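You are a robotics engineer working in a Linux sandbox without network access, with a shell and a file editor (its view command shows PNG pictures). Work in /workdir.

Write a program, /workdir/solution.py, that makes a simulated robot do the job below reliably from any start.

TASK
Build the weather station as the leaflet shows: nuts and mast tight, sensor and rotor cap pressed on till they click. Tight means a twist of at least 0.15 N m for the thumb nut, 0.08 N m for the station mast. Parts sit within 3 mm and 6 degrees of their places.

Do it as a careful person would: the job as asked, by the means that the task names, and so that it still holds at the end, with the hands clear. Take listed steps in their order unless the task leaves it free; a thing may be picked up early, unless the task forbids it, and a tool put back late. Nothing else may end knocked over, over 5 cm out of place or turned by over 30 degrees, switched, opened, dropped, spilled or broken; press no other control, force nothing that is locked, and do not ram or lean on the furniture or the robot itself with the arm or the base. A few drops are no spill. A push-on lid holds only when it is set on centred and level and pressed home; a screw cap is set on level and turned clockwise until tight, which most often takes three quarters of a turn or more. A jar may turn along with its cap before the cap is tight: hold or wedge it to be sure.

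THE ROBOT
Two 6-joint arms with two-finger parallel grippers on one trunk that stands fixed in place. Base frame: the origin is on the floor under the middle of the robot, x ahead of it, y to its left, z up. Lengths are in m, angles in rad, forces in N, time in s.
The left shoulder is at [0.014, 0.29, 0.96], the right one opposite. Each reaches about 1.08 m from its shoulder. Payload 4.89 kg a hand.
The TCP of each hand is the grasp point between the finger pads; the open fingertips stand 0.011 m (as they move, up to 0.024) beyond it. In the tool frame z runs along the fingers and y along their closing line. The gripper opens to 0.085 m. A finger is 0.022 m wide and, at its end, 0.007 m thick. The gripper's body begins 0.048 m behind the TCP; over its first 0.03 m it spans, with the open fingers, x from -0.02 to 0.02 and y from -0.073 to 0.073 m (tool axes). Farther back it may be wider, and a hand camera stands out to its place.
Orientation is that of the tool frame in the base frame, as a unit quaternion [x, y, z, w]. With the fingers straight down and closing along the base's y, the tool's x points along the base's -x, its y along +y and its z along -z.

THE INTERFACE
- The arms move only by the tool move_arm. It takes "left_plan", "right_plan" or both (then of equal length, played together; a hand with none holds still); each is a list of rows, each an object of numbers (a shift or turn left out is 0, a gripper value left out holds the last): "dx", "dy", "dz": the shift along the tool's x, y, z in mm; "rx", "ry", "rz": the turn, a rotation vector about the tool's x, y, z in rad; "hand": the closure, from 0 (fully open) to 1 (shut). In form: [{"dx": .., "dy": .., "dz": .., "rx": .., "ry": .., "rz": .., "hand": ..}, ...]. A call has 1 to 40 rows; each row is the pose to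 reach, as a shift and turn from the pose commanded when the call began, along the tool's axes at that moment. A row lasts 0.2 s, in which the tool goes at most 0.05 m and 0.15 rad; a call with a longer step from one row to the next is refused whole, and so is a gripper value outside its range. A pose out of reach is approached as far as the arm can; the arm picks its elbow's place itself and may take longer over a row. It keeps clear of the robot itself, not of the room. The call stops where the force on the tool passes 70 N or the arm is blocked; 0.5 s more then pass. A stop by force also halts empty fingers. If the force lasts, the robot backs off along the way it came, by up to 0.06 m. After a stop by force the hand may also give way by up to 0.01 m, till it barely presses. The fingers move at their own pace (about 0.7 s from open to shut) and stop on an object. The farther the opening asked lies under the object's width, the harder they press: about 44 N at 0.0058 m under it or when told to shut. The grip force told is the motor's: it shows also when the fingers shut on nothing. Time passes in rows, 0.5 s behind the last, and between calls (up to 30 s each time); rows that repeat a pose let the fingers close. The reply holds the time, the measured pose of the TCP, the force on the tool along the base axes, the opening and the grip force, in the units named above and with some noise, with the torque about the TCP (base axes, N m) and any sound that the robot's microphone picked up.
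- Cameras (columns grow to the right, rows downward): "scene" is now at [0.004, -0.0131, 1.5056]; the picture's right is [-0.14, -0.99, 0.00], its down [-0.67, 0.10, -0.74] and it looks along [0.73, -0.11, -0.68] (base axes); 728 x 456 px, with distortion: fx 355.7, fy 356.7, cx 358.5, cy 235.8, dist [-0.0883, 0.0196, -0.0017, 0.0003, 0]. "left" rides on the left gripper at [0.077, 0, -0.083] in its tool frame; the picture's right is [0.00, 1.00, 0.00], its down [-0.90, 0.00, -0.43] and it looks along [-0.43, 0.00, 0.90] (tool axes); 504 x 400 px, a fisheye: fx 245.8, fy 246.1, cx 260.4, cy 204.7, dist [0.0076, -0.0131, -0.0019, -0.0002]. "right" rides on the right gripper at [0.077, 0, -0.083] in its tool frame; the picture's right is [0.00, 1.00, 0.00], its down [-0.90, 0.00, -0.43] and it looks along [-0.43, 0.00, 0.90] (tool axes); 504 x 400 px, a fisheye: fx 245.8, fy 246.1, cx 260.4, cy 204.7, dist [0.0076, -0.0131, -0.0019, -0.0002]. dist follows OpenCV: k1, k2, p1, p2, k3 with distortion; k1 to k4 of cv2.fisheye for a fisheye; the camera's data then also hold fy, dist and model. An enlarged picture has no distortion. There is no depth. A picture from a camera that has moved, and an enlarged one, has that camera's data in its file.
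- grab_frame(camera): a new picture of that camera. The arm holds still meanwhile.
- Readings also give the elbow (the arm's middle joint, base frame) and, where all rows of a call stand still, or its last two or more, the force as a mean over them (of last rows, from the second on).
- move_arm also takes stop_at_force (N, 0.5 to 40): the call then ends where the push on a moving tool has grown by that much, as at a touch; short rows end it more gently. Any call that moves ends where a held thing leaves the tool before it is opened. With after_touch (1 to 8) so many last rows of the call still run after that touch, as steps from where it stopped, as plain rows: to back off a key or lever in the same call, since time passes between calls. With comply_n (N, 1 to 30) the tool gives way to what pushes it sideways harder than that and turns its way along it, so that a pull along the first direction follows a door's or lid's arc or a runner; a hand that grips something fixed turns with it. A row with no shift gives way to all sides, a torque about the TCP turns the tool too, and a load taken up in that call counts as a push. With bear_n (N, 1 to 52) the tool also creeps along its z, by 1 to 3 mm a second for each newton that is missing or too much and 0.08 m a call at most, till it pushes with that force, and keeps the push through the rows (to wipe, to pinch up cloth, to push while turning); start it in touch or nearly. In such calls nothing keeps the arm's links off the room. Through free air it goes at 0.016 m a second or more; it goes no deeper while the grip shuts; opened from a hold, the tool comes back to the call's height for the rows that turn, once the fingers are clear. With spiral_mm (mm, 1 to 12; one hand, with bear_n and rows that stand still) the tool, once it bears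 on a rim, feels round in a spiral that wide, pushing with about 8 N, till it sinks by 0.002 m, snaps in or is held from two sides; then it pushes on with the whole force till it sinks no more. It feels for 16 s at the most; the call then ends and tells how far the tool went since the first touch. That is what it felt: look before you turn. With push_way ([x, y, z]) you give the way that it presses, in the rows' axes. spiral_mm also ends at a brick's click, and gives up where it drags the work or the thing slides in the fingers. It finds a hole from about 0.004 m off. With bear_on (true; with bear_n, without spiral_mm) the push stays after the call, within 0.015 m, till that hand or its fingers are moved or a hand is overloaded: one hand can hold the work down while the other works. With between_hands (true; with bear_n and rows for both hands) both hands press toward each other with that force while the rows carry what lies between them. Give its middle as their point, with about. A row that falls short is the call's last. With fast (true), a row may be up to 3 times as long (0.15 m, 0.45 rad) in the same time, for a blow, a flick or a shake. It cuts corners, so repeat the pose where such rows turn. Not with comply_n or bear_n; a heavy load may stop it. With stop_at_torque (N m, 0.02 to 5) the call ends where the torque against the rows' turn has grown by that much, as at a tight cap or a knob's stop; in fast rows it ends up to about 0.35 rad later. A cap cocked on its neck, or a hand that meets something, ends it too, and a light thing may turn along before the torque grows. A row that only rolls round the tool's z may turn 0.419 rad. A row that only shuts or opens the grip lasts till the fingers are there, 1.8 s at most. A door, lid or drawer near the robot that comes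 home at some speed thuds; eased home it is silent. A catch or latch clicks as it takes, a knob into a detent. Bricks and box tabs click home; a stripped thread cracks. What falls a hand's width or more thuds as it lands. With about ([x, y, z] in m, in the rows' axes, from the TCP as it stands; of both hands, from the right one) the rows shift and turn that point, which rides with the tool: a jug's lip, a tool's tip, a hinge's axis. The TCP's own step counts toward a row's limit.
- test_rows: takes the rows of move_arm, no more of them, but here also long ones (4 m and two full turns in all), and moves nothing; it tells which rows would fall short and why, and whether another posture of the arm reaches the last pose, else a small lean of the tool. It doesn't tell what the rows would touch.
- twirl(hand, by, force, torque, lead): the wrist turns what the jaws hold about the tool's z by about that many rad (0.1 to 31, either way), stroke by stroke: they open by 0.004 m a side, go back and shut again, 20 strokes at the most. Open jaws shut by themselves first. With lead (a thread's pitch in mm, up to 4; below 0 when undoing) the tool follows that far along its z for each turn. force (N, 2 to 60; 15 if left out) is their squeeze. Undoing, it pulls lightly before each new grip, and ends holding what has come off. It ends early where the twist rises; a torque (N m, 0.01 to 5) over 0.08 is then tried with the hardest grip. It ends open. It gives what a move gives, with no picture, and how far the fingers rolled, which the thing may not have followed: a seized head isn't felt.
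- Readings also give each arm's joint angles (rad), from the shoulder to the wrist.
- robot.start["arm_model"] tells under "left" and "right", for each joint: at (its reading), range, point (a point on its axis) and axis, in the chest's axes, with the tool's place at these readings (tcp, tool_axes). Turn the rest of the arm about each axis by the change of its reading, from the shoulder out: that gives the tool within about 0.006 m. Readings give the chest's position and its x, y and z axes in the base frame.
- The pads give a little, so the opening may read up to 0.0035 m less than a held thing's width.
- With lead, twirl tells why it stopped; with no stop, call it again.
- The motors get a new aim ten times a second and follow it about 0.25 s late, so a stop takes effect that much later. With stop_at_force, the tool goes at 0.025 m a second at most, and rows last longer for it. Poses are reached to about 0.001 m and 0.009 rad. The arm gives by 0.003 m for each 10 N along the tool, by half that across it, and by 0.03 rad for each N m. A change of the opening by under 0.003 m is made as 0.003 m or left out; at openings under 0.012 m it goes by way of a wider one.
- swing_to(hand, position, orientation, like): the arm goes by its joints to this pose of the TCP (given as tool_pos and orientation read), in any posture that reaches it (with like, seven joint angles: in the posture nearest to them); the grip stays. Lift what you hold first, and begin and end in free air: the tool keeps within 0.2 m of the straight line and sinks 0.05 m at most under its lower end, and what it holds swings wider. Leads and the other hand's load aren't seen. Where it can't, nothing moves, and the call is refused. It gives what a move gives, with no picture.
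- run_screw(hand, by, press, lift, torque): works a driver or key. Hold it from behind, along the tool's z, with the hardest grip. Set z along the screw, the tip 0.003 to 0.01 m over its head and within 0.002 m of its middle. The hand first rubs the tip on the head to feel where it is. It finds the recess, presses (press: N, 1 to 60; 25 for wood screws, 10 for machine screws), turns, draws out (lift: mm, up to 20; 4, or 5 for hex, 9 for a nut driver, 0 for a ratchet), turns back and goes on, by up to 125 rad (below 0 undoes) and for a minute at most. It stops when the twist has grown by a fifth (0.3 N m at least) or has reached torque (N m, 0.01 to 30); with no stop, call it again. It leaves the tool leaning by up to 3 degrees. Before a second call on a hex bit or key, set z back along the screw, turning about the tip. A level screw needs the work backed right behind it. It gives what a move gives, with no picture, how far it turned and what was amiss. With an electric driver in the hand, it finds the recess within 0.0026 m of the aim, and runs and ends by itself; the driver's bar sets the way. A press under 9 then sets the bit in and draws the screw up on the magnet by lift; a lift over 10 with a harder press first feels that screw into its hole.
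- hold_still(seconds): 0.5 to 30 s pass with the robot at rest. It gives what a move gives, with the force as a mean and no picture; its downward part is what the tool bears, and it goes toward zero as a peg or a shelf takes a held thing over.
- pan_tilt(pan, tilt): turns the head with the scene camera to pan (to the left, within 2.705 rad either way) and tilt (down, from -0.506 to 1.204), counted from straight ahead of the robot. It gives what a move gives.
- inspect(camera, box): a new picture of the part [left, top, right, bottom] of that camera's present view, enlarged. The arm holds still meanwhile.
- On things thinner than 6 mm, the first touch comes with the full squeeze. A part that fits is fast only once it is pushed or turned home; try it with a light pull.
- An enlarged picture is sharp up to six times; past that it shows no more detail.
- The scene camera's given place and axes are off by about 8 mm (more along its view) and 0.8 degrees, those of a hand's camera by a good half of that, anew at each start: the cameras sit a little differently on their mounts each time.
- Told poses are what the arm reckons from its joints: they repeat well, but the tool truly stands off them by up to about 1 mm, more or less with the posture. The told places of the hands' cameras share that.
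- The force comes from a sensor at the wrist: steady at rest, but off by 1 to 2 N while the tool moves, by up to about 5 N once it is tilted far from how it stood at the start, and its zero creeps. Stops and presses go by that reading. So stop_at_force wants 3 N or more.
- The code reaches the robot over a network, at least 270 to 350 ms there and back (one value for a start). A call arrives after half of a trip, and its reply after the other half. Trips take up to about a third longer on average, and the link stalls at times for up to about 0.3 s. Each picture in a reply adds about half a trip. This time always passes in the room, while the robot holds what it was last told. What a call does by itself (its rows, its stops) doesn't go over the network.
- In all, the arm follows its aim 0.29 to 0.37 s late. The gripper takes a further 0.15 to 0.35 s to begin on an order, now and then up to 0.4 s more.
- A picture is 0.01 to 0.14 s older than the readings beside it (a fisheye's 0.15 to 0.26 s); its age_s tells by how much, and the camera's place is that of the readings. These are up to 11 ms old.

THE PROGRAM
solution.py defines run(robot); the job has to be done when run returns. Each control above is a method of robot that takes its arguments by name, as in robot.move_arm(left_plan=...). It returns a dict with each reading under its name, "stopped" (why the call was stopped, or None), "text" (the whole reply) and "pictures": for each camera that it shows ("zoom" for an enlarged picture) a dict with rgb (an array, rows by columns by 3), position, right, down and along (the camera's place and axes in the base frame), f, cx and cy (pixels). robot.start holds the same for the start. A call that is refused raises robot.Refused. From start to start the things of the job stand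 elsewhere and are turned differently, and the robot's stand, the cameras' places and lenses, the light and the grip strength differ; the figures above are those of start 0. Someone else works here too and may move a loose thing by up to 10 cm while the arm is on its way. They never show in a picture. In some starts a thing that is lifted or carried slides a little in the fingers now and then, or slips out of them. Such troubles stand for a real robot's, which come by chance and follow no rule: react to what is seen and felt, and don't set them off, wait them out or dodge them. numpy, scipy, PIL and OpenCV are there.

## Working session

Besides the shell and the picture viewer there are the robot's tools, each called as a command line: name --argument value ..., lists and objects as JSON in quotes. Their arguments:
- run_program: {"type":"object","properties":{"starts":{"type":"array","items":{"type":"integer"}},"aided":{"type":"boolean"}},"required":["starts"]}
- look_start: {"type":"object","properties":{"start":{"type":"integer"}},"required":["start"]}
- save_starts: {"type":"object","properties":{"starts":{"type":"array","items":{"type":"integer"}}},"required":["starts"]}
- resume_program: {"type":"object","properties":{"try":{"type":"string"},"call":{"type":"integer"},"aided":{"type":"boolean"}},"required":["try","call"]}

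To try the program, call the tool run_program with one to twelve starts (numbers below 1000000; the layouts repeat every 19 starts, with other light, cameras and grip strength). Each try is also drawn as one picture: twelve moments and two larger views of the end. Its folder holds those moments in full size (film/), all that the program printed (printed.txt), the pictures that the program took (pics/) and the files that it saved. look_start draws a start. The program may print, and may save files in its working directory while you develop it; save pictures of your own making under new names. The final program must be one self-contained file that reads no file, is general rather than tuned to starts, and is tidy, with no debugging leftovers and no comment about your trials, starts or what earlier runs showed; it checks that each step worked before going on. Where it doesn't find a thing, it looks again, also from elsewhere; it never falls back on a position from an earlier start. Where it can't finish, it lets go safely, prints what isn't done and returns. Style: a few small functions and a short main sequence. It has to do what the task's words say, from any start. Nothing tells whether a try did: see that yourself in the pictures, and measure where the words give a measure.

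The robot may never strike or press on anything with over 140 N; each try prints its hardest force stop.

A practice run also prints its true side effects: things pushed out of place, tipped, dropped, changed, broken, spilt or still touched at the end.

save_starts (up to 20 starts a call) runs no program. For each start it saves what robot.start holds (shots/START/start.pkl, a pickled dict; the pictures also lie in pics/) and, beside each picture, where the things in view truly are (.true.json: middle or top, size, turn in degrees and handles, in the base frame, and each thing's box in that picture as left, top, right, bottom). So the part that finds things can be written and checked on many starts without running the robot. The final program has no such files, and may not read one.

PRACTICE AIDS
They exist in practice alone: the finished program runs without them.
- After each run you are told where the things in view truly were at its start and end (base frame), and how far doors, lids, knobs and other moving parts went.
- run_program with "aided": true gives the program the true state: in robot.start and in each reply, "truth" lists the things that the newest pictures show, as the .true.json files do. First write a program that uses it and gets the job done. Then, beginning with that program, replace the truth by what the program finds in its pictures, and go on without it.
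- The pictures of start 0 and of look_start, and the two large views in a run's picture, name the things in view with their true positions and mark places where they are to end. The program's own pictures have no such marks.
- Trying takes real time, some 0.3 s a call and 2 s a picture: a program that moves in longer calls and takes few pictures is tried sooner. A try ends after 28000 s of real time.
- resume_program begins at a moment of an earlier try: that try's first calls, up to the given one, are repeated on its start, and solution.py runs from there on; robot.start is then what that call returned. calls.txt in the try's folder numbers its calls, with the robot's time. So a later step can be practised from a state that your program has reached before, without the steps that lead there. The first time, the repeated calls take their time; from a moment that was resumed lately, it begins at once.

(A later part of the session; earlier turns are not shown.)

```bash
cd /workdir && cat src/e_*.py src/f_*.py
```

```text
# ---------------------------------------------------------------- the arms

UPPER, FORE, OFFSET, WRIST, HAND, LINK = 425., 392., 134., 100., 242., 68.
MOUNT = pose((77, 0, -83), (0, -.4435, 0)) @ spin(pi / 2)
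WIDEST, FAR = 85., 15.


class Mishap(Exception):
    """A step went wrong, and may be tried again."""


class Unfinished(Exception):
    """The job cannot be finished."""


# A search or a fit that comes up empty is tried again like any other mishap.
SETBACKS = Mishap, ValueError, IndexError, cv2.error


def fingertip(opening):
    """How far the fingertips stand beyond the TCP."""
    return np.interp(opening, (12, 25, 40, 60, 85), (24.4, 24, 22.7, 19.1, 11))


def balls(r, xs, ys, zs):
    return np.pad(box(xs, ys, zs), ((0, 0), (0, 1)), constant_values=r)


def hand_spheres(width, play=0.):
    """Rows of x, y, z and radius that fill a hand which stands open by that play over a width."""
    y, tip = (width + play) / 2, fingertip(width)
    finger = np.vstack([
        balls(0, (-11, 11), (y, y + 7), [tip]),
        balls(3.5, (-7.5, 0, 7.5), [y + 3.5], (tip - 3.5, tip - 9)),
        balls(6.5, (-4.5, 4.5), [y + 6.5], (tip - 17, tip - 29)),
        balls(12, (-7, 7), [y + 12], [tip - 48]), balls(12, (-7, 7), [y + 23], [tip - 58]),
        balls(19, [0], [30 + .7 * y], [-58]), balls(19, [0], [46 + .3 * y], [-80])])
    return np.vstack([
        finger, finger * (1, -1, 1, 1), balls(10, (-9.5, 0, 9.5), (-12, 0, 12), [-57]),
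        balls(20, [0], [0], [-75]), balls(38, [0], [0], (-116, -150, -185)),
        balls(24, (-42, 55, 87), (-8, 8), [-102])])


def hand_things(T, opening):
    fingers = T @ spin(np.array([0, pi])) @ pose((0, opening / 2, fingertip(opening)))
    return [*[Thing('finger', finger) for finger in fingers], Thing('palm', T), Thing('wrist', T)]


def clearance(points, radii, things, floor=TABLE):
    """For each row of spheres: how far it stays from the things and the floor, up to FAR."""
    P, r = points.reshape(-1, 3), np.broadcast_to(radii, points.shape[:-1]).ravel()
    gap, low = P[:, 2] - r - floor, np.arange(len(P))
    for top, thing in sorted([(t.corners[:, 2].max(), t) for t in things], key=lambda e: -e[0]):
        low = low[P[low, 2] - r[low] < top + FAR]
        near = low[norm(P[low] - thing.middle, axis=1) - r[low] < thing.shape.radius + FAR]
        if len(near):
            gap[near] = np.minimum(gap[near], thing.distance(P[near]) - r[near])
    return gap.reshape(points.shape[:-1]).min(-1, initial=FAR)


class Arm:
    """One arm. Its grasp is the tool's pose in the frame of the thing that it holds."""

    def __init__(self, robot, name, scene):
        self.robot, self.name, self.scene, self.other = robot, name, scene, None
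        self.side = 1 if name == 'left' else -1
        self.base = np.array([60., 420 * self.side, 960])
        self.home = down((450, 560 * self.side, 1100), .3 * self.side)
        self.camera, self.lens = Camera(), robot.start['pictures'][name]
        self.held, self.grasp, self.hold, self.heard = None, None, 0., ''
        self.note(robot.start)

    def joints(self, T):
        """Base, shoulder, elbow, pitch, swing and roll; the elbow never quite straightens."""
        z = T[..., :3, 2]
        W = T[..., :3, 3] - HAND * z - self.base
        out = norm(W[..., :2], axis=-1).clip(OFFSET)
        base = np.arctan2(W[..., 1], W[..., 0]) + self.side * np.arcsin(OFFSET / out)
        radial = np.stack([np.cos(base), np.sin(base), 0 * base], -1)
        across = np.cross(UP, radial)
        link = unit(np.cross(z, across))
        a, h = ((W - WRIST * link) * radial).sum(-1), (W - WRIST * link)[..., 2]
        bend = (a * a + h * h - UPPER ** 2 - FORE ** 2) / 2 / UPPER / FORE
        elbow = np.arccos(bend.clip(-1, .976))
        shoulder = np.arctan2(h, a) + np.arctan2(FORE * np.sin(elbow), UPPER + FORE * np.cos(elbow))
        pitch = np.arctan2(link[..., 2], (link * radial).sum(-1))
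        roll = np.arctan2(-(link * T[..., :3, 1]).sum(-1), -(link * T[..., :3, 0]).sum(-1))
        return np.stack([base, shoulder, elbow, pitch, np.arcsin((z * across).sum(-1)), roll], -1)

    def links(self, Q):
        """For rows of joint angles: the tool's poses, and points along the wrist and forearm."""
        base, shoulder, elbow, pitch, swing, roll = Q.T
        plane = pose(self.base) @ spin(base)
        upper, fore = (length * np.c_[np.cos(a), 0 * a, np.sin(a)]
                       for length, a in ((UPPER, shoulder), (FORE, shoulder - elbow)))
        inner = plane @ pose(upper + fore - OFFSET * self.side * LEFT, np.outer(-pitch, LEFT))
        outer = inner @ pose(WRIST * AHEAD, np.outer(swing, AHEAD)) @ pose(turn=pi * LEFT)
        forearm = carried(plane, np.stack([upper + .6 * fore, upper + fore], 1))
        points = np.concatenate([forearm, inner[:, None, :3, 3], outer[:, None, :3, 3]], 1)
        points = np.concatenate([points, (points[:, 1:] + points[:, :-1]) / 2], 1)
        return outer @ pose(HAND * UP, np.outer(-roll, UP)), points

    def reaches(self, T):
        elbow, pitch, swing, roll = np.moveaxis(self.joints(T)[..., 2:], -1, 0)
        return ((.26 < elbow) & (elbow < 2.5) & (-1 < pitch) & (pitch < 1.5) & (abs(swing) < 1.1)
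                & (abs(roll) < 2.8))

    def gaps(self, T, spheres, things, floor=TABLE):
        """For each pose, how far the arm and the spheres on its tool stay from the things."""
        points = np.concatenate([carried(T, spheres[:, :3]), self.links(self.joints(T))[1]], 1)
        return clearance(points, np.r_[spheres[:, 3], [LINK] * 7], things, floor)

    def spheres(self, opening=None):
        """The hand, and what it holds."""
        if not self.held:
            return hand_spheres(self.width, max((opening or 0) - self.width, 0))
        points = self.held.shape.points
        points = carried(inv(self.grasp), points[::len(points) // 150 + 1])
        return np.vstack([hand_spheres(self.width), np.c_[points, np.ones(len(points))]])

    def obstacles(self):
        other = self.other
        load = [other.held] if other.held else []
        return self.scene.things() + hand_things(other.T, other.width) + load

    def way(self, knots):
        """Poses through the knots by the joints, three to a row of a move."""
        Q = self.joints(knots)

        def at(shares):
            return self.links(np.stack([np.interp(shares, range(len(Q)), q) for q in Q.T], 1))[0]
        shares = np.linspace(0, len(Q) - 1, 40 + len(Q))
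        T = at(shares)
        D = inv(T[:-1]) @ T[1:]
        rows = np.r_[0, np.cumsum(np.maximum(norm(D[:, :3, 3], axis=1) / 40,
                                             norm(turn_of(D), axis=1) / .125))]
        return at(np.interp(np.linspace(0, rows[-1], 3 * int(rows[-1] + .99) + 1), rows, shares))

    def route(self, goal, spheres):
        """Up, across and down. What is carried stays as low as the things on the way allow."""
        things, ends = self.obstacles(), np.array([self.T, goal])
        track = self.way(ends)
        needed = np.full(len(track), ends[:, 2, 3].min())
        needed[[0, -1]] = ends[:, 2, 3]
        apart = norm(track[:, None, :2, 3] - track[:, :2, 3], axis=2)
        ramps = (apart - 35).clip(0) * (2 if self.held else .5)
        while True:
            heights = (needed - ramps).max(1)
            across = self.links(self.joints(lifted(track, heights - track[:, 2, 3])))[0]
            blocked = self.gaps(across, spheres, things, self.scene.floor()) < 13
            if not blocked.any() or heights.max() > 1350:
                break
            needed[blocked] = heights[blocked] + 15
        up, over = (self.way(lifted(T, np.linspace(0, height - T[2, 3], 8)))
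                    for T, height in zip(ends, heights[[0, -1]]))
        gaps = [self.gaps(leg, spheres, things) for leg in (up, over)]
        if blocked.any() or any(gap.min() < min(gap[0], 4) - 4 for gap in gaps):
            raise Mishap('no free way')
        return np.concatenate([up[3::3], self.way(across)[3::3], over[::-1][3::3], [goal] * 2])

    def note(self, reply):
        turn = Rotation.from_quat(reply[self.name + '_orientation']).as_rotvec()
        self.T = pose(1000 * np.array(reply[self.name + '_tool_pos']), turn)
        self.width = 1000 * reply[self.name + '_width']
        self.heard += str(reply.get('heard') or '')
        if part := self.held:
            part.T = self.T @ inv(self.grasp)
            if self.width < 2 or 'left the' in str(reply['stopped']):
                self.held = None
            if not self.held or abs(self.width - self.hold) > 2.5:
                self.hold = self.width
                self.scene.lose(part)
                raise Mishap(f'the {part.kind} slipped')

    def ask(self, control, **arguments):
        try:
            return getattr(self.robot, control)(**arguments)
        except self.robot.Refused as refusal:
            raise Mishap(str(refusal))

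    def call(self, control, **arguments):
        self.note(reply := self.ask(control, **arguments))
        return reply

    def move(self, poses, opening=None, **options):
        """Plays the poses. Gives why the arm stopped short, if it did."""
        size = 40 if options else 24
        for start in range(0, len(poses), size):
            D = inv(self.T) @ np.array(poses[start:start + size])
            rows = [dict(zip(('dx', 'dy', 'dz', 'rx', 'ry', 'rz'), row))
                    for row in np.c_[D[:, :3, 3], turn_of(D)].tolist()]
            if opening is not None:
                rows[0]['hand'] = float(np.clip(1 - opening / WIDEST, 0, 1))
            if why := self.call('move_arm', **{self.name + '_plan': rows}, **options)['stopped']:
                return why

    def go(self, goal, opening=None):
        """Moves round what is in the way. The other arm makes room, unless it offers something."""
        other = self.other
        if goal is not self.home and not other.held and norm(other.T - other.home) > 20:
            other.go(other.home)
        if why := self.move(self.route(goal, self.spheres(opening)), opening):
            raise Mishap(why)

    def line(self, goal, step=15.):
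        """Goes straight to the goal, or as near to it as the arm reaches."""
        goal = self.links(self.joints(goal[None]))[0][0]
        D = inv(self.T) @ goal
        count = int(max(norm(D[:3, 3]) / step, norm(turn_of(D)) / .08)) + 1
        if why := self.move(between(self.T, goal, (np.arange(1, count + 3) / count).clip(0, 1))):
            raise Mishap(why)

    def touch(self, goal, slow=(0,), force=5.):
        """Goes straight to the goal or till it touches, creeping near these distances from it.

        Gives how far it stayed short.
        """
        whole = norm(goal[:3, 3] - self.T[:3, 3]) + 1e-6
        left = [whole]
        while left[-1] > 0:
            step = np.clip(abs(np.subtract(slow, left[-1])).min() - 3, 1, 5)
            left.append(max(left[-1] - step, 0))
        self.move(between(self.T, goal, 1 - np.array(left[1:]) / whole), stop_at_force=force)
        return norm(goal[:3, 3] - self.T[:3, 3])

    def open(self, opening):
        self.held = None
        self.move([self.T], opening)

    def grip(self, thing, width):
        self.move([self.T], 0)
        if not -4 < self.width - width < 3:
            self.open(width + 10)
            self.scene.lose(thing)
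            raise Mishap(f'the {thing.kind} was not between the fingers')
        self.held, self.grasp, self.hold = thing, inv(thing.T) @ self.T, self.width

    def look(self, place, half):
        """An enlarged picture of what lies within that distance of a place."""
        centre = point(inv(self.T @ MOUNT), place)
        right = unit(np.cross(LEFT, centre))
        axes = [right, np.cross(unit(centre), right), UP]
        P = centre + half * box((-1, 0, 1), (-1, 0, 1), [0]) @ axes
        angles = np.arctan2(norm(P[:, :2], axis=1, keepdims=True), P[:, 2:]) * unit(P[:, :2])
        pixels = self.lens['f'] * angles + (self.lens['cx'], self.lens['cy'])
        pixels = pixels.clip(0, self.lens['rgb'].shape[1::-1]).round().astype(int)
        corners = np.r_[pixels.min(0), pixels.max(0)].tolist()
        reply = self.ask('inspect', camera=self.name, box=corners)
        near = hand_things(self.T, self.width)[:3]
        if self.other.held:
            near += hand_things(self.other.T, self.other.width)
        if self.held:
            near.append(Thing(self.held.kind, self.held.T))
        return View(reply['pictures']['zoom'], self.camera, near)

    def view(self, place, distance, half, slant=0., like=None):
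        """Goes where the camera sees the place from that distance, at about that slant, and looks.

        The hand is turned about as it is in the pose like, if one is given.
        """
        spheres = self.spheres()
        x, z = (spheres[spheres[:, 2] > -20] - np.r_[MOUNT[:3, 3], 0]).T[[0, 2]]
        aside = min(.2, np.arctan2(-x, z).min() - half / distance + .1 * (not self.held))
        turns, slants, extra = box(
            np.arange(-pi, pi, pi / 12), np.arange(-.3, 1.1, .1), (0, 40, 90)).T
        T = down(place, turns, slants - aside) @ pose(
            np.outer(distance + extra, [np.sin(aside), 0, -np.cos(aside)]) - MOUNT[:3, 3])
        cost = 4 * abs(slants - slant) + extra / 50
        cost += .15 * abs(self.joints(T) - self.joints(self.T))[:, 5]
        if like is not None:
            cost += norm(T[:, :3, 1] - like[:3, 1], axis=1)
        fine = np.flatnonzero(self.reaches(T))
        fine = fine[self.gaps(T[fine], spheres, self.scene.things(), self.scene.floor()) > 13]
        if not len(fine):
            raise Mishap('no view of that place')
        self.go(T[fine[cost[fine].argmin()]])
        return self.look(place, half)


# ---------------------------------------------------------------- planning

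def site(centre, width, cost=0., turn=UPRIGHT):
    """A place to grip: the fingers close on that centre along the turned y axis."""
    return pose(centre) @ turn, width, cost


SITES = dict(
    foot=[site((0, 0, 48.5), 42.3, 5 * norm(turn), pose(turn=turn))
          for turn in box((0, -.13, .13), (0, .13), [0])],
    sensor=[site((0, 0, 17), 16), site((0, 0, 6), 16, 2), site((0, 0, 28), 12.9, 2),
            site((0, 0, 17), 34, 2, ROLLED)],
    spacer=[site((0, 0, 7.5), 15), site((0, 0, 11.5), 15, .6), site((0, 0, 8), 16, 2, ROLLED)],
    louvre=[site((x, 0, z), 54, abs(x) / 25 + z / 3)
            for x in (0, -20, 20, -42, 42) for z in (4.3, 7)],
    nut=[site((0, 0, 8), 26), site((0, 0, 6.5), 26, 2)],
    mast=[site((0, 0, 74), 5.6), site((0, 0, 38), 20, 1)],
    vane=[*[site((0, 0, 8), 19.8, abs(a), spin(a)) for a in (0, -.5, .5)],
          site((0, 0, 9), 17.5, 1, ROLLED), site((-24, 0, 9), 6.4, 1, ROLLED)],
    collar=[site((0, 0, 8), 18), site((0, 0, 12.5), 18, .6), site((0, 0, 9), 18, 2, ROLLED)],
    hub=[site((0, 0, 7.5), 50, 0, spin(a)) for a in np.arange(8) * pi / 12],
    cup=[site((3.5, 0, 4), 11), site((43, -1.3, 4), 32, .5, ROLLED),
         site((43, -3.6, 4), 31.5, 3, ROLLED),
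         *[site((43, 1, 4), 32, 2 * abs(a), pose(turn=a * LEFT) @ ROLLED) for a in (0, -.6, .6)]],
    cap=[site((0, 0, 4.8), 25.6)])
SITES['roof'] = SITES['louvre'] + [site((0, 0, 22.5), 6.2, 4, spin(a)) for a in (.8, 1.57, 2.3)]
# Where on the pad that centre may lie: how far to its side, how far behind its tip, at what cost.
PADS = (0, 2.5, 4), (0, 5, 1), (0, 8, .62), (0, 12, .42), (0, 17, .3), (-7, 4, 1.75), (7, 4, 1.75)
PLAY, REACH = 10., 835.


@functools.cache
def grasps(kind):
    """The ways to hold a thing: the tool's poses in its frame, their widths and their costs."""
    found = []
    tilts = pose(turn=np.outer(np.arange(0, 2 * pi, pi / 12), LEFT))[:, None]
    for (frame, width, cost), (x, depth, risk) in itertools.product(SITES[kind], PADS):
        G = frame @ tilts @ spin(np.array([0, pi][:1 + (TURNS[kind] < 3)]))
        G = (G @ pose((x, 0, depth - fingertip(width)))).reshape(-1, 4, 4)
        spheres = hand_spheres(width, PLAY)
        gap = clearance(carried(G, spheres[:, :3]), spheres[:, 3], [Thing(kind, UPRIGHT)], -1e3)
        found += [(g, width, cost + risk) for g in G[gap > 2]]
    return tuple(map(np.array, zip(*found)))


def efforts(arm, T, widths, things, steepest, play=PLAY, rise=35., askew=.28, margin=.4):
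    """What it costs to come down to tool poses, a row of them to each width; inf where none can."""
    lean, slope = lean_of(T), abs(T[..., 2, 1])
    fine = (lean < steepest) & (slope < askew)
    fine[fine] = arm.reaches(T[fine]) & arm.reaches(lifted(T[fine], rise))
    cost = np.where(fine, 2 * lean + 4 * slope, np.inf)
    cost[fine] += .05 * arm.joints(T[fine])[:, 5] ** 2
    for failed in arm.scene.failed_grips:
        D = inv(failed) @ T[fine]
        cost[fine] += 3 * ((norm(D[:, :3, 3], axis=1) < 15) & (abs(D[:, 1, 1]) * D[:, 2, 2] > .98))
    stages = [(0, 0)] + [(height, play) for height in (0, 7, 20, 40, 70, 110, 160)]
    for width, (height, more) in itertools.product(set(widths), stages):
        chosen = np.isfinite(cost) & (widths == width)[:, None]
        if chosen.any():
            gap = arm.gaps(lifted(T[chosen], height), hand_spheres(width, more), things)
            cost[chosen] += np.where(gap > margin + height / 80, 1 / gap.clip(.4, 7), np.inf)
    return cost


class Options:
    """For each way to hold a thing that has one of these poses: the best tool pose and its cost."""

    def __init__(self, arm, kind, poses, things, steepest=1.1, wanted=True, play=PLAY, **limits):
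        G, widths, own = grasps(kind)
        wanted = np.broadcast_to(wanted, len(G))
        costs = np.full((len(G), len(poses)), np.inf)
        costs[wanted] = efforts(arm, poses @ G[wanted, None], widths[wanted], things, steepest,
                                play, **limits)
        self.arm, self.G, self.widths, self.play = arm, G, widths, play
        self.costs, self.T = costs + own[:, None] / 2, poses[costs.argmin(1)] @ G
        self.cost = self.costs.min(1)
        self.possible = np.isfinite(self.cost)


def pick_options(arms, thing, play=PLAY):
    poses, things = alike(thing.kind, thing.T), arms[0].scene.things(but=thing)
    return [Options(arm, thing.kind, poses, things, play=play) for arm in arms]


def best_pair(picks, places):
    """Of options to pick and to place, arm by arm: the best pick, its place, and which grasp."""
    totals = [pick.cost + place.cost for pick, place in zip(picks, places)]
    k = np.argmin([total.min() for total in totals])
    return (picks[k], places[k], totals[k].argmin()) if np.isfinite(totals[k].min()) else None


def stretch(arms, places):
    """How far places lie beyond what all of these arms reach from above."""
    farthest = np.max([norm(places[..., :2] - arm.base[:2], axis=-1) for arm in arms], 0)
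    return (farthest - REACH).clip(0)


def free_spots(arms, thing, count):
    """Places on the table with room for the thing, clear of the station, within easy reach."""
    scene = arms[0].scene
    places = box(np.arange(560, 1000, 15), np.arange(-600, 600, 15), [TABLE])
    room = np.min([*[other.distance(places + 5 * UP) for other in scene.things(but=thing)],
                   scene.inland(places) - 20, norm((places - scene.site)[:, :2], axis=1) - 115], 0)
    cost = ((thing.shape.radius + 35 - room).clip(0) / 10 + stretch(arms, places) / 50
            + norm(places - thing.middle, axis=1) / 500)
    cost[room < thing.shape.radius * .8 + 8] += 100
    for used in scene.used_spots:
        cost += 2 * (norm((places - used)[:, :2], axis=1) < 70)
    spots = []
    for _ in range(count):
        spots.append(places[cost.argmin()])
        cost[norm(places - spots[-1], axis=1) < 50] = np.inf
    return spots


def resting_poses(arms, thing):
    """Yields, for free spots and for each way to lie: rows of like poses, one to each turn."""
    for spot, rest in itertools.product(free_spots(arms, thing, 5), RESTS[thing.kind]):
        yield np.array([alike(thing.kind, resting(thing.kind, rest, yaw, spot + UP).T)
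                        for yaw in yaws(thing.kind, rest)[::2]])


def plan_relay(thing, picks, users, uses):
    """How to set a thing down within its users' reach.

    If that can be done it will lie ready for a use, or else ready to be turned right side up.
    """
    things, rows = users[0].scene.things(but=thing), list(resting_poses(users, thing))

    def options(poses, holds):
        return [Options(hold.arm, thing.kind, poses.reshape(-1, 4, 4), things, wanted=hold.possible)
                for hold in holds]

    def costs(poses, holds):
        return np.min([(new.costs + hold.cost[:, None]).min(0).reshape(len(poses), -1).min(1)
                       for new, hold in zip(options(poses, holds), holds)], 0) if holds else 0

    def aims():
        yield uses
        yield [Options(arm, thing.kind, rows[0].reshape(-1, 4, 4), things) for arm in users]
        yield ()
    placing = functools.cache(lambda k: costs(rows[k], picks))
    for aim in aims():
        for k, poses in enumerate(rows):
            if np.isfinite(placing(k).min()):
                total = placing(k) + costs(poses, aim)
                if np.isfinite(total.min()):
                    return best_pair(picks, options(poses[total.argmin()], picks))


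def plan_rake(arm, thing):
    """How to draw a part into the open: the tool's pose behind it, its opening and its shift."""
    things, out, plans = arm.scene.things(but=thing), thing.middle - arm.base, []
    bottom, top = np.sort(thing.corners[:, 2])[[0, -1]]
    opening = 45. if thing.shape.radius > 50 else 12.
    for turn, tilt in itertools.product(np.linspace(-1.5, 1.5, 13), (0, .3, .5, .7, .9)):
        yaw = np.arctan2(out[1], out[0]) + turn
        way, slack = spin(yaw)[:3, 0], 4 + (top - bottom) * np.tan(tilt)
        behind = thing.middle + way * (((thing.corners - thing.middle) @ way).max() + slack)
        T = down(np.r_[behind[:2], bottom + 2], yaw, tilt) @ pose((-11, 0, -fingertip(opening)))
        T = T @ spin(np.array([0, pi]))
        cost = efforts(arm, T[None], np.array([opening]), things, 1, play=0)[0]
        if np.isfinite(cost.min()):
            T, shifts = T[cost.argmin()], np.outer(np.arange(10, 160, 10), -way)
            room = clearance(thing.corners + 15 * UP + shifts[:, None], 0, things)
            free = (clearance(thing.corners + 2 * UP + shifts[:, None], 0, things) > 1) & (
                arm.gaps(pose(shifts) @ T, hand_spheres(opening), things) > 0) & (
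                arm.scene.inland(thing.middle + shifts) > thing.shape.radius + 30)
            cost = (cost.min() + stretch([arm], thing.middle + shifts) / 10 - room / 3
                    + abs(norm(shifts, axis=1) - 50) / 50)
            plans += [(c, T, opening, shift - slack * way)
                      for c, shift in zip(cost[np.cumprod(free) > 0], shifts)]
    return min(plans, key=lambda plan: plan[0])[1:] if plans else None


def plan_handover(arms, thing, pick, place):
    """Two grasps that leave each other room, and where in the air the hands can meet with them."""
    pairs, G, widths = [], pick.G, pick.widths
    givers, takers = np.flatnonzero(pick.possible), np.flatnonzero(place.possible)
    opposed = (-G[takers, :3, 2] @ G[givers, :3, 2].T - .3).clip(0)
    costs = place.cost[takers, None] + pick.cost[givers] + 30 * opposed
    for k in np.argsort(costs.min(1, initial=np.inf))[:8]:
        j = takers[k]
        hand = hand_things(G[j], widths[j] + PLAY)
        for width in set(widths[givers]):
            chosen, spheres = widths[givers] == width, hand_spheres(width, PLAY)
            gaps = clearance(carried(G[givers[chosen]], spheres[:, :3]), spheres[:, 3], hand, -1e3)
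            pairs += [(cost + 30 / min(gap, 9), i, j)
                      for cost, i, gap in zip(costs[k, chosen], givers[chosen], gaps) if gap > 2.5]
    spots = np.array(free_spots(arms, thing, 24))
    choices = spots[:8] + 80 * UP, *[spots + height * UP for height in (80, 180, 300)]
    for places, (_, i, j) in itertools.product(choices, sorted(pairs)[:12]):
        mean, apart = unit(G[i, :3, 2] + G[j, :3, 2]), unit(G[j, :3, 2] - G[i, :3, 2])
        upright = np.eye(4)
        upright[:3, :3] = np.cross(apart, -mean), apart, -mean
        turns = spin(np.array([-.5, 0, .5]) + pi * (pick.arm.side < 0))[:, None]
        poses = (pose(places) @ turns @ upright @ pose(-thing.shape.middle)).reshape(-1, 4, 4)
        cost = sum(efforts(arm, (poses @ G[k] @ pose(back * UP))[None], widths[[k]],
                           arm.scene.things(but=thing), 1.3, rise=50, askew=1)[0]
                   for arm, k in ((pick.arm, i), (place.arm, j)) for back in (0, -45))
        if np.isfinite(cost.min()):
            return i, j, poses[cost.argmin()]


def plan_site(arms, foot):
    """A pose for the foot that both arms reach from above, and the parts that lie there."""
    scene = arms[0].scene
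    if stretch(arms, foot.middle) == 0:
        return foot.T, []
    x, y, turn = box(np.arange(640, 880, 15), np.arange(-240, 240, 15), np.arange(-4, 4) * pi / 8).T
    poses = pose(np.c_[x, y, 0 * x + TABLE]) @ spin(turn + turn_of(foot.T)[2])
    bases = carried(poses, box(np.linspace(-80, 80, 7), np.linspace(-60, 60, 5), [5]))
    free = (scene.inland(bases).min(1) > 12) & (clearance(bases, 0, scene.fixtures, 0) > 12)
    poses, parts = poses[free], [thing for thing in scene.loose if thing is not foot]
    if not len(poses):
        return foot.T, []
    gaps = np.array([clearance(bases[free], 18, [part], 0) for part in parts])
    cost = ((gaps < 0).sum(0) + ((FAR - gaps) / 70).clip(0, .2).sum(0) + abs(turn[free]) / 3
            + stretch(arms, poses[:, :3, 3]) / 8
            + norm(poses[:, :3, 3] - foot.middle, axis=1) / 300)
    best = cost.argmin()
    return poses[best], [part for part, gap in zip(parts, gaps[:, best]) if gap < 0]
```

```bash
cd /workdir && cat src/g_*.py src/h_*.py
```

```text
# ---------------------------------------------------------------- looking round

def nearest(arms, place):
    return min(arms, key=lambda arm: norm(arm.base - place))


def observe(arms, place, distance=300., half=125., slant=0., like=None):
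    """Looks at a place and brings the scene up to date with what shows there."""
    arm = nearest(arms, place)
    view = arm.view(place, distance, half, slant, like)
    arm.scene.forget(view, arm.scene.loose)
    arm.scene.discover(view)
    return view


def survey_round(arms, place):
    """Looks wide enough to find a part that has been moved from that place."""
    with contextlib.suppress(Mishap):
        observe(arms, np.r_[place[:2], TABLE + 10], 400, 170)


def calibrate(arm):
    """Learns how the camera sits on the hand, from all round a large part on the table."""
    scene = arm.scene
    large = [t for t in scene.loose if t.kind == 'foot' or t.kind in PLATES
             and clearance(t.corners[None], 0, scene.fixtures, 0)[0] > 12]
    for thing in 2 * sorted(large, key=lambda thing: norm(thing.middle - arm.base))[:2]:
        others, arm.camera.error = scene.things(but=thing), np.eye(4)
        thing.T = pose(np.r_[thing.T[:2, 3], TABLE]) @ spin(turn_of(thing.T)[2])
        views = [arm.view(thing.middle, distance + thing.shape.radius, thing.shape.radius + 20,
                          slant, down(yaw=yaw + .3 * arm.side))
                 for distance, slant, yaw in ((330, 0, -1.6), (130, .5, -2.4), (130, .5, -.8),
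                                              (130, .5, .8), (130, .5, 2.4), (330, 0, 1.6))]
        singly = [guide(thing, view, unexplained(view, others), others) for view in views]
        for guides in singly, None:
            fit(thing, views, others, (8, 8, .1, .001, .001, .08), reaches=(4, 6, 4, 3, 3, 3),
                guides=guides, camera=arm.camera)
        if min(agreement(thing, [view], others)[0] for view in views) > .4:
            return
    raise Unfinished(f'the {arm.name} camera could not be calibrated')


def survey(arms):
    """Finds the table, the boards and the parts on it."""
    scene = arms[0].scene

    def pictures(places, distance, half):
        return [nearest(arms, place).view(place, distance, half) for place in places]

    def chart(views):
        scene.chart(views)
        for colour, view in itertools.product(('green', 'blue', 'white'), views[:3]):
            scene.discover(view, [colour])
    wide = pictures(box([850], (200, -150, -500), [TABLE]), 560, 270)
    chart(wide)
    tiles = []
    for arm, ys in zip(arms[::-1], ((-720, -460, -200), (60, 320))):
        calibrate(arm)
        tiles += pictures([np.array([x, y, TABLE]) for k, y in enumerate(ys)
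                           for x in (700, 960)[::(-1) ** k]], 420, 165)
    chart(wide + tiles)
    for view in tiles:
        scene.discover(view)
    scene.last_seen['mast'] = scene.fixtures[1].middle
    find(arms, 'mast')


def examine(arms, thing):
    """Looks closely at where a thing was seen. Gives what is there now, and the views of it."""
    scene, place = arms[0].scene, thing.middle
    top = observe(arms, place)
    there = [t for t in scene.loose if t.kind == thing.kind and norm(t.middle - place) < 130]
    if not there:
        return None, []
    thing, arm = min(there, key=lambda t: norm(t.middle - place)), nearest(arms, place)
    radius, slant = thing.shape.radius, np.arccos(unit(top.eye - thing.middle)[2]) + .5
    views = [top, arm.view(thing.middle, 160 + radius, radius + 25, slant, arm.T)]
    return scene.locate(thing, views), views


def search(arms, kind):
    """Looks over the table bit by bit, and yields before each look.

    After each round, doubtful finds that the part may have been taken for are given up.
    """
    scene = arms[0].scene
    focus = scene.last_seen.get(kind, np.array([800., -150, TABLE]))
    for shift, slant, yaw in ((0, 0, 0), (100, .45, 1.5), (50, .45, -1.5)):
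        places = box(range(680, 1200, 200), range(-900, 700, 200), [TABLE]) + (-shift / 2, shift, 0)
        for place in sorted(places[scene.inland(places) > 0], key=lambda p: norm(p - focus)):
            yield
            with contextlib.suppress(Mishap):
                observe(arms, place, 380, 150, slant, down(yaw=yaw) if slant else None)
        scene.upset.add(kind)
        scene.lost.add(kind)
        scene.loose[:] = [t for t in scene.loose if SIGN[t.kind] != SIGN[kind] or t.credit > 1]
    yield


def find(arms, kind):
    """A loose part of that kind, with close views of it. One that lies on another comes first."""
    scene = arms[0].scene

    def urgency(thing):
        away = 0 if scene.site is None else norm((thing.middle - scene.site)[:2])
        on_top = scene.on_station(thing.middle) or thing.corners[:, 2].min() > TABLE + 11
        return min(thing.credit, .9) - away / 2000 + (on_top and kind in scene.lost)
    for _ in search(arms, kind):
        for thing in sorted([t for t in scene.loose if t.kind == kind], key=urgency, reverse=True):
            if thing in scene.loose:
                scene.last_seen[kind] = thing.middle
                found, views = examine(arms, thing)
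                if found and found.kind == kind:
                    return found, views
    raise Unfinished(f'no {kind} is to be found')


# ---------------------------------------------------------------- handling parts

def take(pick, k, thing, views):
    """Grips the thing in the k-th way, after a last look from just above it, and lifts it."""
    arm, scene, width = pick.arm, pick.arm.scene, pick.widths[k]
    grasp = pick.G[k]
    thing.T = pick.T[k] @ inv(grasp)
    arm.go(lifted(pick.T[k], 35), width + pick.play)
    view = arm.look(thing.middle, thing.shape.radius + 25)
    scene.forget(view, [thing])
    if thing not in scene.loose:
        raise Mishap(f'the {thing.kind} is no longer there')
    views = [old for old in views if old.camera is arm.camera] + [view]
    settle(thing, views, scene.things(), (1, 1, 1, .001, .001, .01))
    goal = thing.T @ grasp
    arm.line(lifted(goal, 25))
    try:
        if arm.touch(goal) > 3:
            raise Mishap(f'the fingers met something beside the {thing.kind}')
        scene.loose.remove(thing)
        arm.grip(thing, width)
    except Mishap:
        scene.failed_grips.append(goal)
        raise
    arm.line(lifted(arm.T, 25), 10)


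def check_grasp(arm, *spreads):
    """Looks at how the held part sits between the fingers. Gives that picture, if it shows there.

    Most likely it sits as it was gripped; it may have slid down, or have turned.
    """
    view = arm.look(arm.held.middle - 8 * UP, max(arm.held.shape.radius + 12, 42))
    part, closing = view.near[-1], arm.T[:3, 1]
    spreads = spreads or ((.5, .5, .8, .004, .01, .01), (.5, .5, 4, .004, .02, .01),
                          (2, .5, 3, .01, .15, .03))
    frame = pose(point(arm.T, 15 * UP)) @ spin(np.arctan2(-closing[0], closing[1]))
    if settle(part, [view], [], *spreads, frame=frame) > .4:
        arm.grasp, arm.held.T = inv(part.T) @ arm.T, part.T
        return view


def let_go(arm, rise=35.):
    arm.open(min(arm.width + 8, WIDEST))
    arm.line(lifted(arm.T, rise))


def set_down(arm, T):
    """Sets the held thing on the table at about that pose of its own."""
    thing = arm.held
    arm.go(lifted(T @ arm.grasp, 30))
    check_grasp(arm)
    goal = T @ arm.grasp
    arm.line(lifted(goal, 15))
    arm.touch(lifted(goal, -6), slow=(3, 6))
    arm.scene.used_spots.append(thing.middle)
    arm.scene.loose.append(thing)
    let_go(arm)


def tip_over(arm):
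    """Lets go of the held thing just over the table, leaning so far that it topples."""
    thing, spheres = arm.held, np.vstack([arm.spheres(), hand_spheres(arm.width, PLAY)])
    T = np.concatenate([down(spot, np.arange(0, 2 * pi, pi / 6)) @ pose(turn=lean * AHEAD)
                        for spot in free_spots([arm], thing, 5) for lean in (-.9, .9)])
    T = lifted(T, TABLE + 2 - (carried(T, spheres[:, :3])[..., 2] - spheres[:, 3]).min(1))
    cost = efforts(arm, T[None], np.array([arm.width]), arm.scene.things(), 1, askew=1)[0]
    goal = T[(cost + np.linspace(0, .5, len(T))).argmin()]
    arm.go(lifted(goal, 30))
    arm.touch(goal)
    arm.scene.loose.append(thing)
    let_go(arm)


def rake(arm, thing, T, opening, shift):
    arm.go(lifted(T, 30), opening)
    if arm.touch(T) < 3:
        arm.touch(pose(shift) @ T, slow=(norm(shift) - 10,), force=8)
        thing.T = pose((arm.T - T)[:3, 3] * (.9, .9, 0)) @ thing.T
    arm.line(lifted(arm.T, 30))


def relay(arms, thing, views, users, uses=()):
    """Moves a part to where it is easier to take, or else a neighbour that hems it in."""
    scene, arm = arms[0].scene, nearest(arms, thing.middle)
    for play in (PLAY, PLAY / 2):
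        picks = pick_options(arms, thing, play)
        if plan := plan_relay(thing, picks, users, uses):
            pick, place, k = plan
            take(pick, k, thing, views)
            return set_down(pick.arm, place.T[k] @ inv(place.G[k]))
    if thing.kind in PERCHES and (plan := best_pair(picks, picks)):
        take(plan[0], plan[2], thing, views)
        return tip_over(plan[0].arm)
    near = [t for t in scene.loose if t is not thing and t.distance(thing.corners).min() < 25]
    if near and uses is not None:
        other, views = examine(arms, min(near, key=lambda t: t.distance(thing.corners).min()))
        return other and relay(arms, other, views, [arm], None)
    if not (plan := plan_rake(arm, thing)):
        raise Mishap(f'the {thing.kind} lies where it cannot be taken')
    rake(arm, thing, *plan)


def hand_over(giver, taker, meeting, grasp, width):
    thing = giver.held
    giver.go(meeting @ giver.grasp)
    check_grasp(giver, (.3, .3, .5, .02, .05, .02), (2, .5, 3, .1, .2, .1))
    taker.go(thing.T @ grasp @ pose(-40 * UP), width + PLAY)
    seen = Thing(thing.kind, thing.T)
    view = taker.look(thing.middle, thing.shape.radius + 15)
    if settle(seen, [view], [], (1, 1, 1, .02, .02, .02), (2, 2, 2, .1, .1, .1)) < .25:
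        seen.T = thing.T
    taker.line(seen.T @ grasp @ pose(-25 * UP))
    try:
        if taker.touch(seen.T @ grasp) > 3:
            raise Mishap(f'the fingers missed the offered {thing.kind}')
        taker.grip(seen, width)
    except Mishap:
        taker.line(taker.T @ pose(-45 * UP))
        raise
    seen.credit = thing.credit
    giver.open(giver.width + PLAY)
    giver.line(giver.T @ pose(-45 * UP))
    giver.go(giver.home)
    check_grasp(taker, (1.5, .5, 1.5, .004, .06, .004))


def put_aside(arm):
    """Sets down whatever the hand holds, so that it can be taken anew."""
    thing, things = arm.held, arm.scene.things()
    arm.scene.upset.add(thing.kind)
    for poses in resting_poses([arm], thing):
        poses = poses.reshape(-1, 4, 4)
        cost = efforts(arm, (poses @ arm.grasp)[None], np.array([arm.width]), things, 1.1)
        if np.isfinite(cost.min()):
            return set_down(arm, poses[cost.argmin()])
    tip_over(arm)


def persist(arms, action, *arguments, tries=8):
    """Does a step. After a mishap it frees the hands, looks round and tries again."""
    scene = arms[0].scene
    scene.begin_step()
    for attempt in range(tries):
        try:
            for arm in arms:
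                if arm.held:
                    put_aside(arm)
            if attempt and scene.station:
                place = scene.site + 50 * UP
                scene.refind_station(nearest(arms, place).view(place, 380, 190))
            gone, scene.gone = scene.gone, []
            for place in gone:
                survey_round(arms, place)
            return action(arms, *arguments)
        except SETBACKS as setback:
            reason = str(setback)
            print(f'Trying again: {reason}.')
    raise Unfinished(reason)


# ---------------------------------------------------------------- the job

# A part goes on its host at an offset. It meets its pin so high over its seat (entry), stays proud
# by so much till it is pressed or screwed home, or is left to slide down the last bit by itself.
Step = collections.namedtuple('Step', 'kind host offset entry proud slide', defaults=(0, 0))


def on_rods(kind, height, **rest):
    return [Step(kind, 'foot', pose((x, 0, height)), 125 - height, **rest) for x in (-ROD_X, ROD_X)]


STEPS = [
    Step('sensor', 'foot', pose(50 * UP), 8, proud=1.3),
    *on_rods('spacer', 50, slide=8), Step('louvre', 'foot', pose(55 * UP), 59),
    *on_rods('spacer', 69, slide=6), Step('louvre', 'foot', pose(74 * UP), 40),
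    *on_rods('spacer', 88, slide=6), Step('roof', 'foot', pose(93 * UP), 21),
    *on_rods('nut', 107, proud=5.4),
    Step('mast', 'roof', pose(14 * UP), 12, proud=4),
    Step('vane', 'mast', pose(51.5 * UP), 69.5),
    Step('collar', 'mast', pose(69 * UP), 52, slide=6),
    Step('hub', 'mast', pose(87 * UP), 34),
    *[Step('cup', 'hub', socket, 13) for socket in SOCKETS],
    Step('cap', 'hub', pose(26 * UP), 8, proud=1.5)]


def host_of(scene, step):
    return next(thing for thing in scene.station if thing.kind == step.host)


def seat_of(scene, step):
    return host_of(scene, step).T @ step.offset


def hover_of(step):
    """How high over its seat a part is clear of its pin."""
    return step.entry + (22 if step.kind in PLATES else 12)


def seat_limits(step):
    """How far the tool may lean as it sets the part on, and the room that it needs."""
    steepest = .06 if step.kind in ('nut', 'mast') else .8
    return steepest, dict(play=8, rise=hover_of(step) - step.slide, askew=.06)


def seat_poses(scene, step):
    return alike(step.kind, lifted(seat_of(scene, step), step.slide))


def label_side(foot, view):
    """The foot's pose with its lettering toward -y, as the leaflet shows it."""
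    poses, strip = alike('foot', foot.T), box(np.arange(-50, 50), np.arange(-54, -34), [12])
    return poses[view.share_of('green', carried(poses, strip)).argmin()]


def carry_foot(arms, foot, views, T):
    """Sets the foot down at that pose. Gives whether a hand can do that."""
    scene = arms[0].scene
    places = [Options(arm, 'foot', alike('foot', lifted(T, 1)), scene.things(but=foot), .5)
              for arm in arms]
    if plan := best_pair(pick_options(arms, foot), places):
        pick, place, k = plan
        take(pick, k, foot, views)
        set_down(pick.arm, place.T[k] @ inv(place.G[k]))
    return bool(plan)


def stand_foot(arms):
    """Stands the foot flat where both hands reach it from above, and makes it the station."""
    scene = arms[0].scene
    for _ in range(8):
        foot, views = find(arms, 'foot')
        T, in_the_way = plan_site(arms, foot)
        if norm(T - foot.T) > 25:
            survey_round(arms, T[:3, 3])
            T, in_the_way = plan_site(arms, foot)
        scene.site = T[:3, 3]
        for thing in in_the_way:
            thing, close = examine(arms, thing)
            if thing:
                relay(arms, thing, close, [nearest(arms, thing.middle)])
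        if in_the_way or norm(T - foot.T) > 25 and carry_foot(arms, foot, views, T):
            continue
        if foot.T[2, 3] < TABLE + 3:
            foot.T, scene.site = label_side(foot, views[0]), foot.T[:3, 3]
            scene.loose.remove(foot)
            return scene.station.append(foot)
        relay(arms, foot, views, arms)
    raise Mishap('the foot does not stand flat within reach')


def bring(arms, step):
    """Gets the step's part into a hand that can set it on its seat. Gives that arm."""
    scene, (steepest, limits) = arms[0].scene, seat_limits(step)
    for _ in range(4):
        thing, views = find(arms, step.kind)
        picks = pick_options(arms, thing)
        places = [Options(arm, step.kind, seat_poses(scene, step), scene.things(but=thing),
                          steepest, **limits) for arm in arms]
        if plan := best_pair(picks, places):
            take(plan[0], plan[2], thing, views)
            return plan[0].arm
        for pick, place in zip(picks, places[::-1]):
            if TURNS[step.kind] < 3 and (plan := plan_handover(arms, thing, pick, place)):
                give, keep, meeting = plan
                take(pick, give, thing, views)
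                hand_over(pick.arm, place.arm, meeting, place.G[keep], place.widths[keep])
                return place.arm
        users = [place.arm for place in places if place.possible.any()] or arms
        users = arms if step.kind == 'cup' else [nearest(users, thing.middle)]
        relay(arms, thing, views, users, places)
    raise Mishap(f'the {step.kind} could not be brought to its seat')


def seat_goal(arm, step, like):
    """The tool's pose that has the held part on its seat; one near the present one, if like."""
    T = seat_poses(arm.scene, step) @ arm.grasp
    steepest, limits = seat_limits(step)
    cost = efforts(arm, T[None], np.array([arm.width]), arm.scene.things(), steepest + .1,
                   margin=-2, **limits)[0]
    cost += like * norm(turn_of(inv(arm.T) @ T), axis=1)
    if not np.isfinite(cost.min()):
        raise Mishap(f'the {step.kind} sits badly in the fingers')
    return T[cost.argmin()]


def lower(arm, step, goal):
    """Lowers the held part onto its pin, feeling round for the hole where it is stopped."""
    entry, end = step.entry - step.slide, 0 if step.slide else step.proud - 3
    home = goal[2, 3] + step.proud + min(4, (entry - step.proud) / 2)
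    arm.line(lifted(goal, entry + 4))
    for feel in (False, True, True):
        if feel:
            arm.move([arm.T] * 3, bear_n=9, spiral_mm=3.5, push_way=(-arm.T[2, :3]).tolist())
        arm.touch(lifted(arm.T, goal[2, 3] + end - arm.T[2, 3]), slow=(3, entry - end))
        if arm.T[2, 3] < home:
            return norm((arm.T - goal)[:2, 3]) < 5.5
    return False


def is_seated(scene, step, views):
    """Whether the step's part shows on its seat, by its edges and by its colour."""
    seat = lifted(seat_of(scene, step), step.proud)
    part = Thing(step.kind, seat)
    share = settle(part, views, scene.station, (.7, .7, 1.5, .002, .002, .02))
    score, own = colour_match(Thing(part.kind, part.T), views[0], unexplained(views[0], []), 0)
    if share > .48 and score > -.6 * own and all(abs(part.T - seat)[:3, 3] < (3, 3, 4)):
        part.T = lifted(part.T, seat[2, 3] - part.T[2, 3])
        scene.admit(part, scene.station)
        return True


def look_over(arms, step):
    """Looks down on the step's seat, to see just where it is, and whether the part fell onto it."""
    scene, host = arms[0].scene, host_of(arms[0].scene, step)
    seat = seat_of(scene, step)[:3, 3]
    arm = min(arms, key=lambda arm: norm(arm.T[:3, 3] - seat))
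    top = arm.view(seat + step.entry * UP, 210, 65)
    if host.kind == 'hub':
        scene.follow_rotor(host, top)
    if scene.sight(host, top) < .3:
        raise Mishap(f'the {host.kind} is not where it was')
    return step.kind in scene.lost and is_seated(scene, step, [top, arm.view(seat, 230, 75, .6)])


def mount(arms, step):
    """Brings a part and sets it on its seat."""
    if look_over(arms, step):
        return
    arm, scene = bring(arms, step), arms[0].scene
    part = arm.held
    for attempt in range(3):
        arm.go(lifted(seat_goal(arm, step, .3 if attempt else .05), hover_of(step) - step.slide))
        if not (view := check_grasp(arm)):
            raise Mishap(f'the {step.kind} sits badly in the fingers')
        scene.sight(host_of(scene, step), view)
        arm.heard, before = '', arm.T
        if lower(arm, step, seat_goal(arm, step, 5)):
            break
        arm.line(lifted(arm.T, before[2, 3] - arm.T[2, 3]), 8)
    else:
        raise Mishap(f'the {step.kind} does not go on')
    let_go(arm, hover_of(step) + 25)
    if not is_seated(scene, step, [arm.look(part.middle, part.shape.radius + 25)]):
        scene.lose(part)
        raise Mishap(f'the {step.kind} is not on its seat')


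def upright_grip(arms, part, centre, width, tilts=(0,), depth=5., sweep=(0,)):
    """The best arm and tool pose to grip a part of the station at that height on its axis."""
    turns, tilts = box(np.arange(0, 2 * pi, pi / 12), tilts, [0]).T[:2]
    T = down(point(part.T, centre * UP), turns, tilts) @ pose((depth - fingertip(width)) * UP)
    axis, found = pose(part.T[:3, 3]), []
    for arm in arms:
        cost = sum(efforts(arm, (axis @ spin(a) @ inv(axis) @ T)[None], np.array([width]),
                           arm.scene.things(but=part), .7, play=PLAY * (width > 0))[0]
                   for a in sweep)
        cost += .1 * norm(turn_of(inv(arm.T) @ T), axis=1) + norm(arm.T[:3, 3] - part.middle) / 500
        found.append((cost.min(), arm, T[cost.argmin()]))
    cost, arm, T = min(found, key=lambda entry: entry[0])
    if not np.isfinite(cost):
        raise Mishap(f'the {part.kind} is out of reach')
    return arm, T


def press_home(arms, part):
    """Presses on the part's top with shut fingers, harder and harder, till it clicks."""
    if not any('snap' in arm.heard for arm in arms):
        arm, T = upright_grip(arms, part, part.shape.corners[:, 2].max(), 0, depth=0)
        arm.go(lifted(T, 15), 0)
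        arm.touch(lifted(T, -5), slow=(5,))
        for force in (15, 30, 50):
            if 'snap' not in arm.heard:
                arm.move([arm.T] * 8, bear_n=force)
        arm.line(lifted(T, 50))
        if 'snap' not in arm.heard:
            raise Mishap(f'the {part.kind} did not click')


def twirl(arms, part, turn):
    """Twirls a part down its thread by that much at most. Gives why it stopped, if it did."""
    frame, width, _ = SITES[part.kind][0]
    arm, T = upright_grip(arms, part, frame[2, 3], width, depth=5 if part.kind == 'nut' else 12)
    arm.go(lifted(T, 20), width + PLAY)
    arm.touch(T)
    for _ in range(turn // 15):
        if why := arm.call('twirl', hand=arm.name, by=20, lead=1, torque=.22)['stopped']:
            break
    part.T = lifted(part.T, np.clip(arm.T[2, 3] - T[2, 3], -6, 0))
    let_go(arm, 60)
    return why


def screw_nut(arms, nut):
    if 'torque asked' not in str(why := twirl(arms, nut, 75)):
        raise Mishap(f'the nut is not tight: {why}')


def twist_on(arm, place):
    """The torque that the hand bears about the upright through a place, in N m."""
    replies = [arm.call('hold_still', seconds=.5) for _ in range(3)]
    force, torque = (np.mean([reply[arm.name + reading] for reply in replies], 0)
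                     for reading in ('_ft_force', '_wrist_torque'))
    return (torque + np.cross(arm.T[:3, 3] - place, force) / 1000)[2]


def screw_mast(arms, mast):
    """The spindle is too thin to pass on much twist, so the mast's body gets the last turn."""
    twirl(arms, mast, 30)
    frame, width, _ = SITES['mast'][1]
    arm, T = upright_grip(arms, mast, frame[2, 3], width, (-.55, .55), 12, (0, -.4, -.8))
    arm.go(lifted(T, 20), width + PLAY)
    arm.touch(T)
    arm.move([arm.T], 0)
    axis, slack, twists = pose(mast.middle), twist_on(arm, mast.middle), [0]
    while len(twists) < 9 and twists[-1] < .25:
        arm.move(axis @ spin(np.linspace(-.025, -.1, 4)) @ inv(axis) @ arm.T)
        twists.append(twist_on(arm, mast.middle) - slack)
    let_go(arm)
    if max(twists) < .16:
        raise Mishap('the mast is not yet tight')


FINISH = dict(sensor=press_home, nut=screw_nut, mast=screw_mast, cap=press_home)


def install(arms, step):
    """Sets the step's part on its seat and makes it fast."""
    scene = arms[0].scene
    for arm in arms:
        arm.heard = ''
    persist(arms, mount, step)
    if step.kind in FINISH:
        persist(arms, FINISH[step.kind], scene.station[-1], tries=4)
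    scene.station[-1].T[2, 3] = seat_of(scene, step)[2, 3]


def withdraw(arm):
    """Sets down what the hand still holds, and takes it clear of the table."""
    with contextlib.suppress(*SETBACKS):
        if arm.held:
            put_aside(arm)
    with contextlib.suppress(*SETBACKS):
        arm.go(arm.home)


def run(robot):
    scene = Scene()
    arms = left, right = [Arm(robot, name, scene) for name in ('left', 'right')]
    left.other, right.other = right, left
    try:
        persist(arms, survey, tries=3)
        persist(arms, stand_foot)
        for step in STEPS:
            install(arms, step)
        print('The weather station is built.')
    except Unfinished as reason:
        left_over = ', '.join(step.kind for step in STEPS[max(len(scene.station) - 1, 0):])
        print(f'Not finished: {reason}. Not yet put on: {left_over}.')
    for arm in arms:
        withdraw(arm)
```

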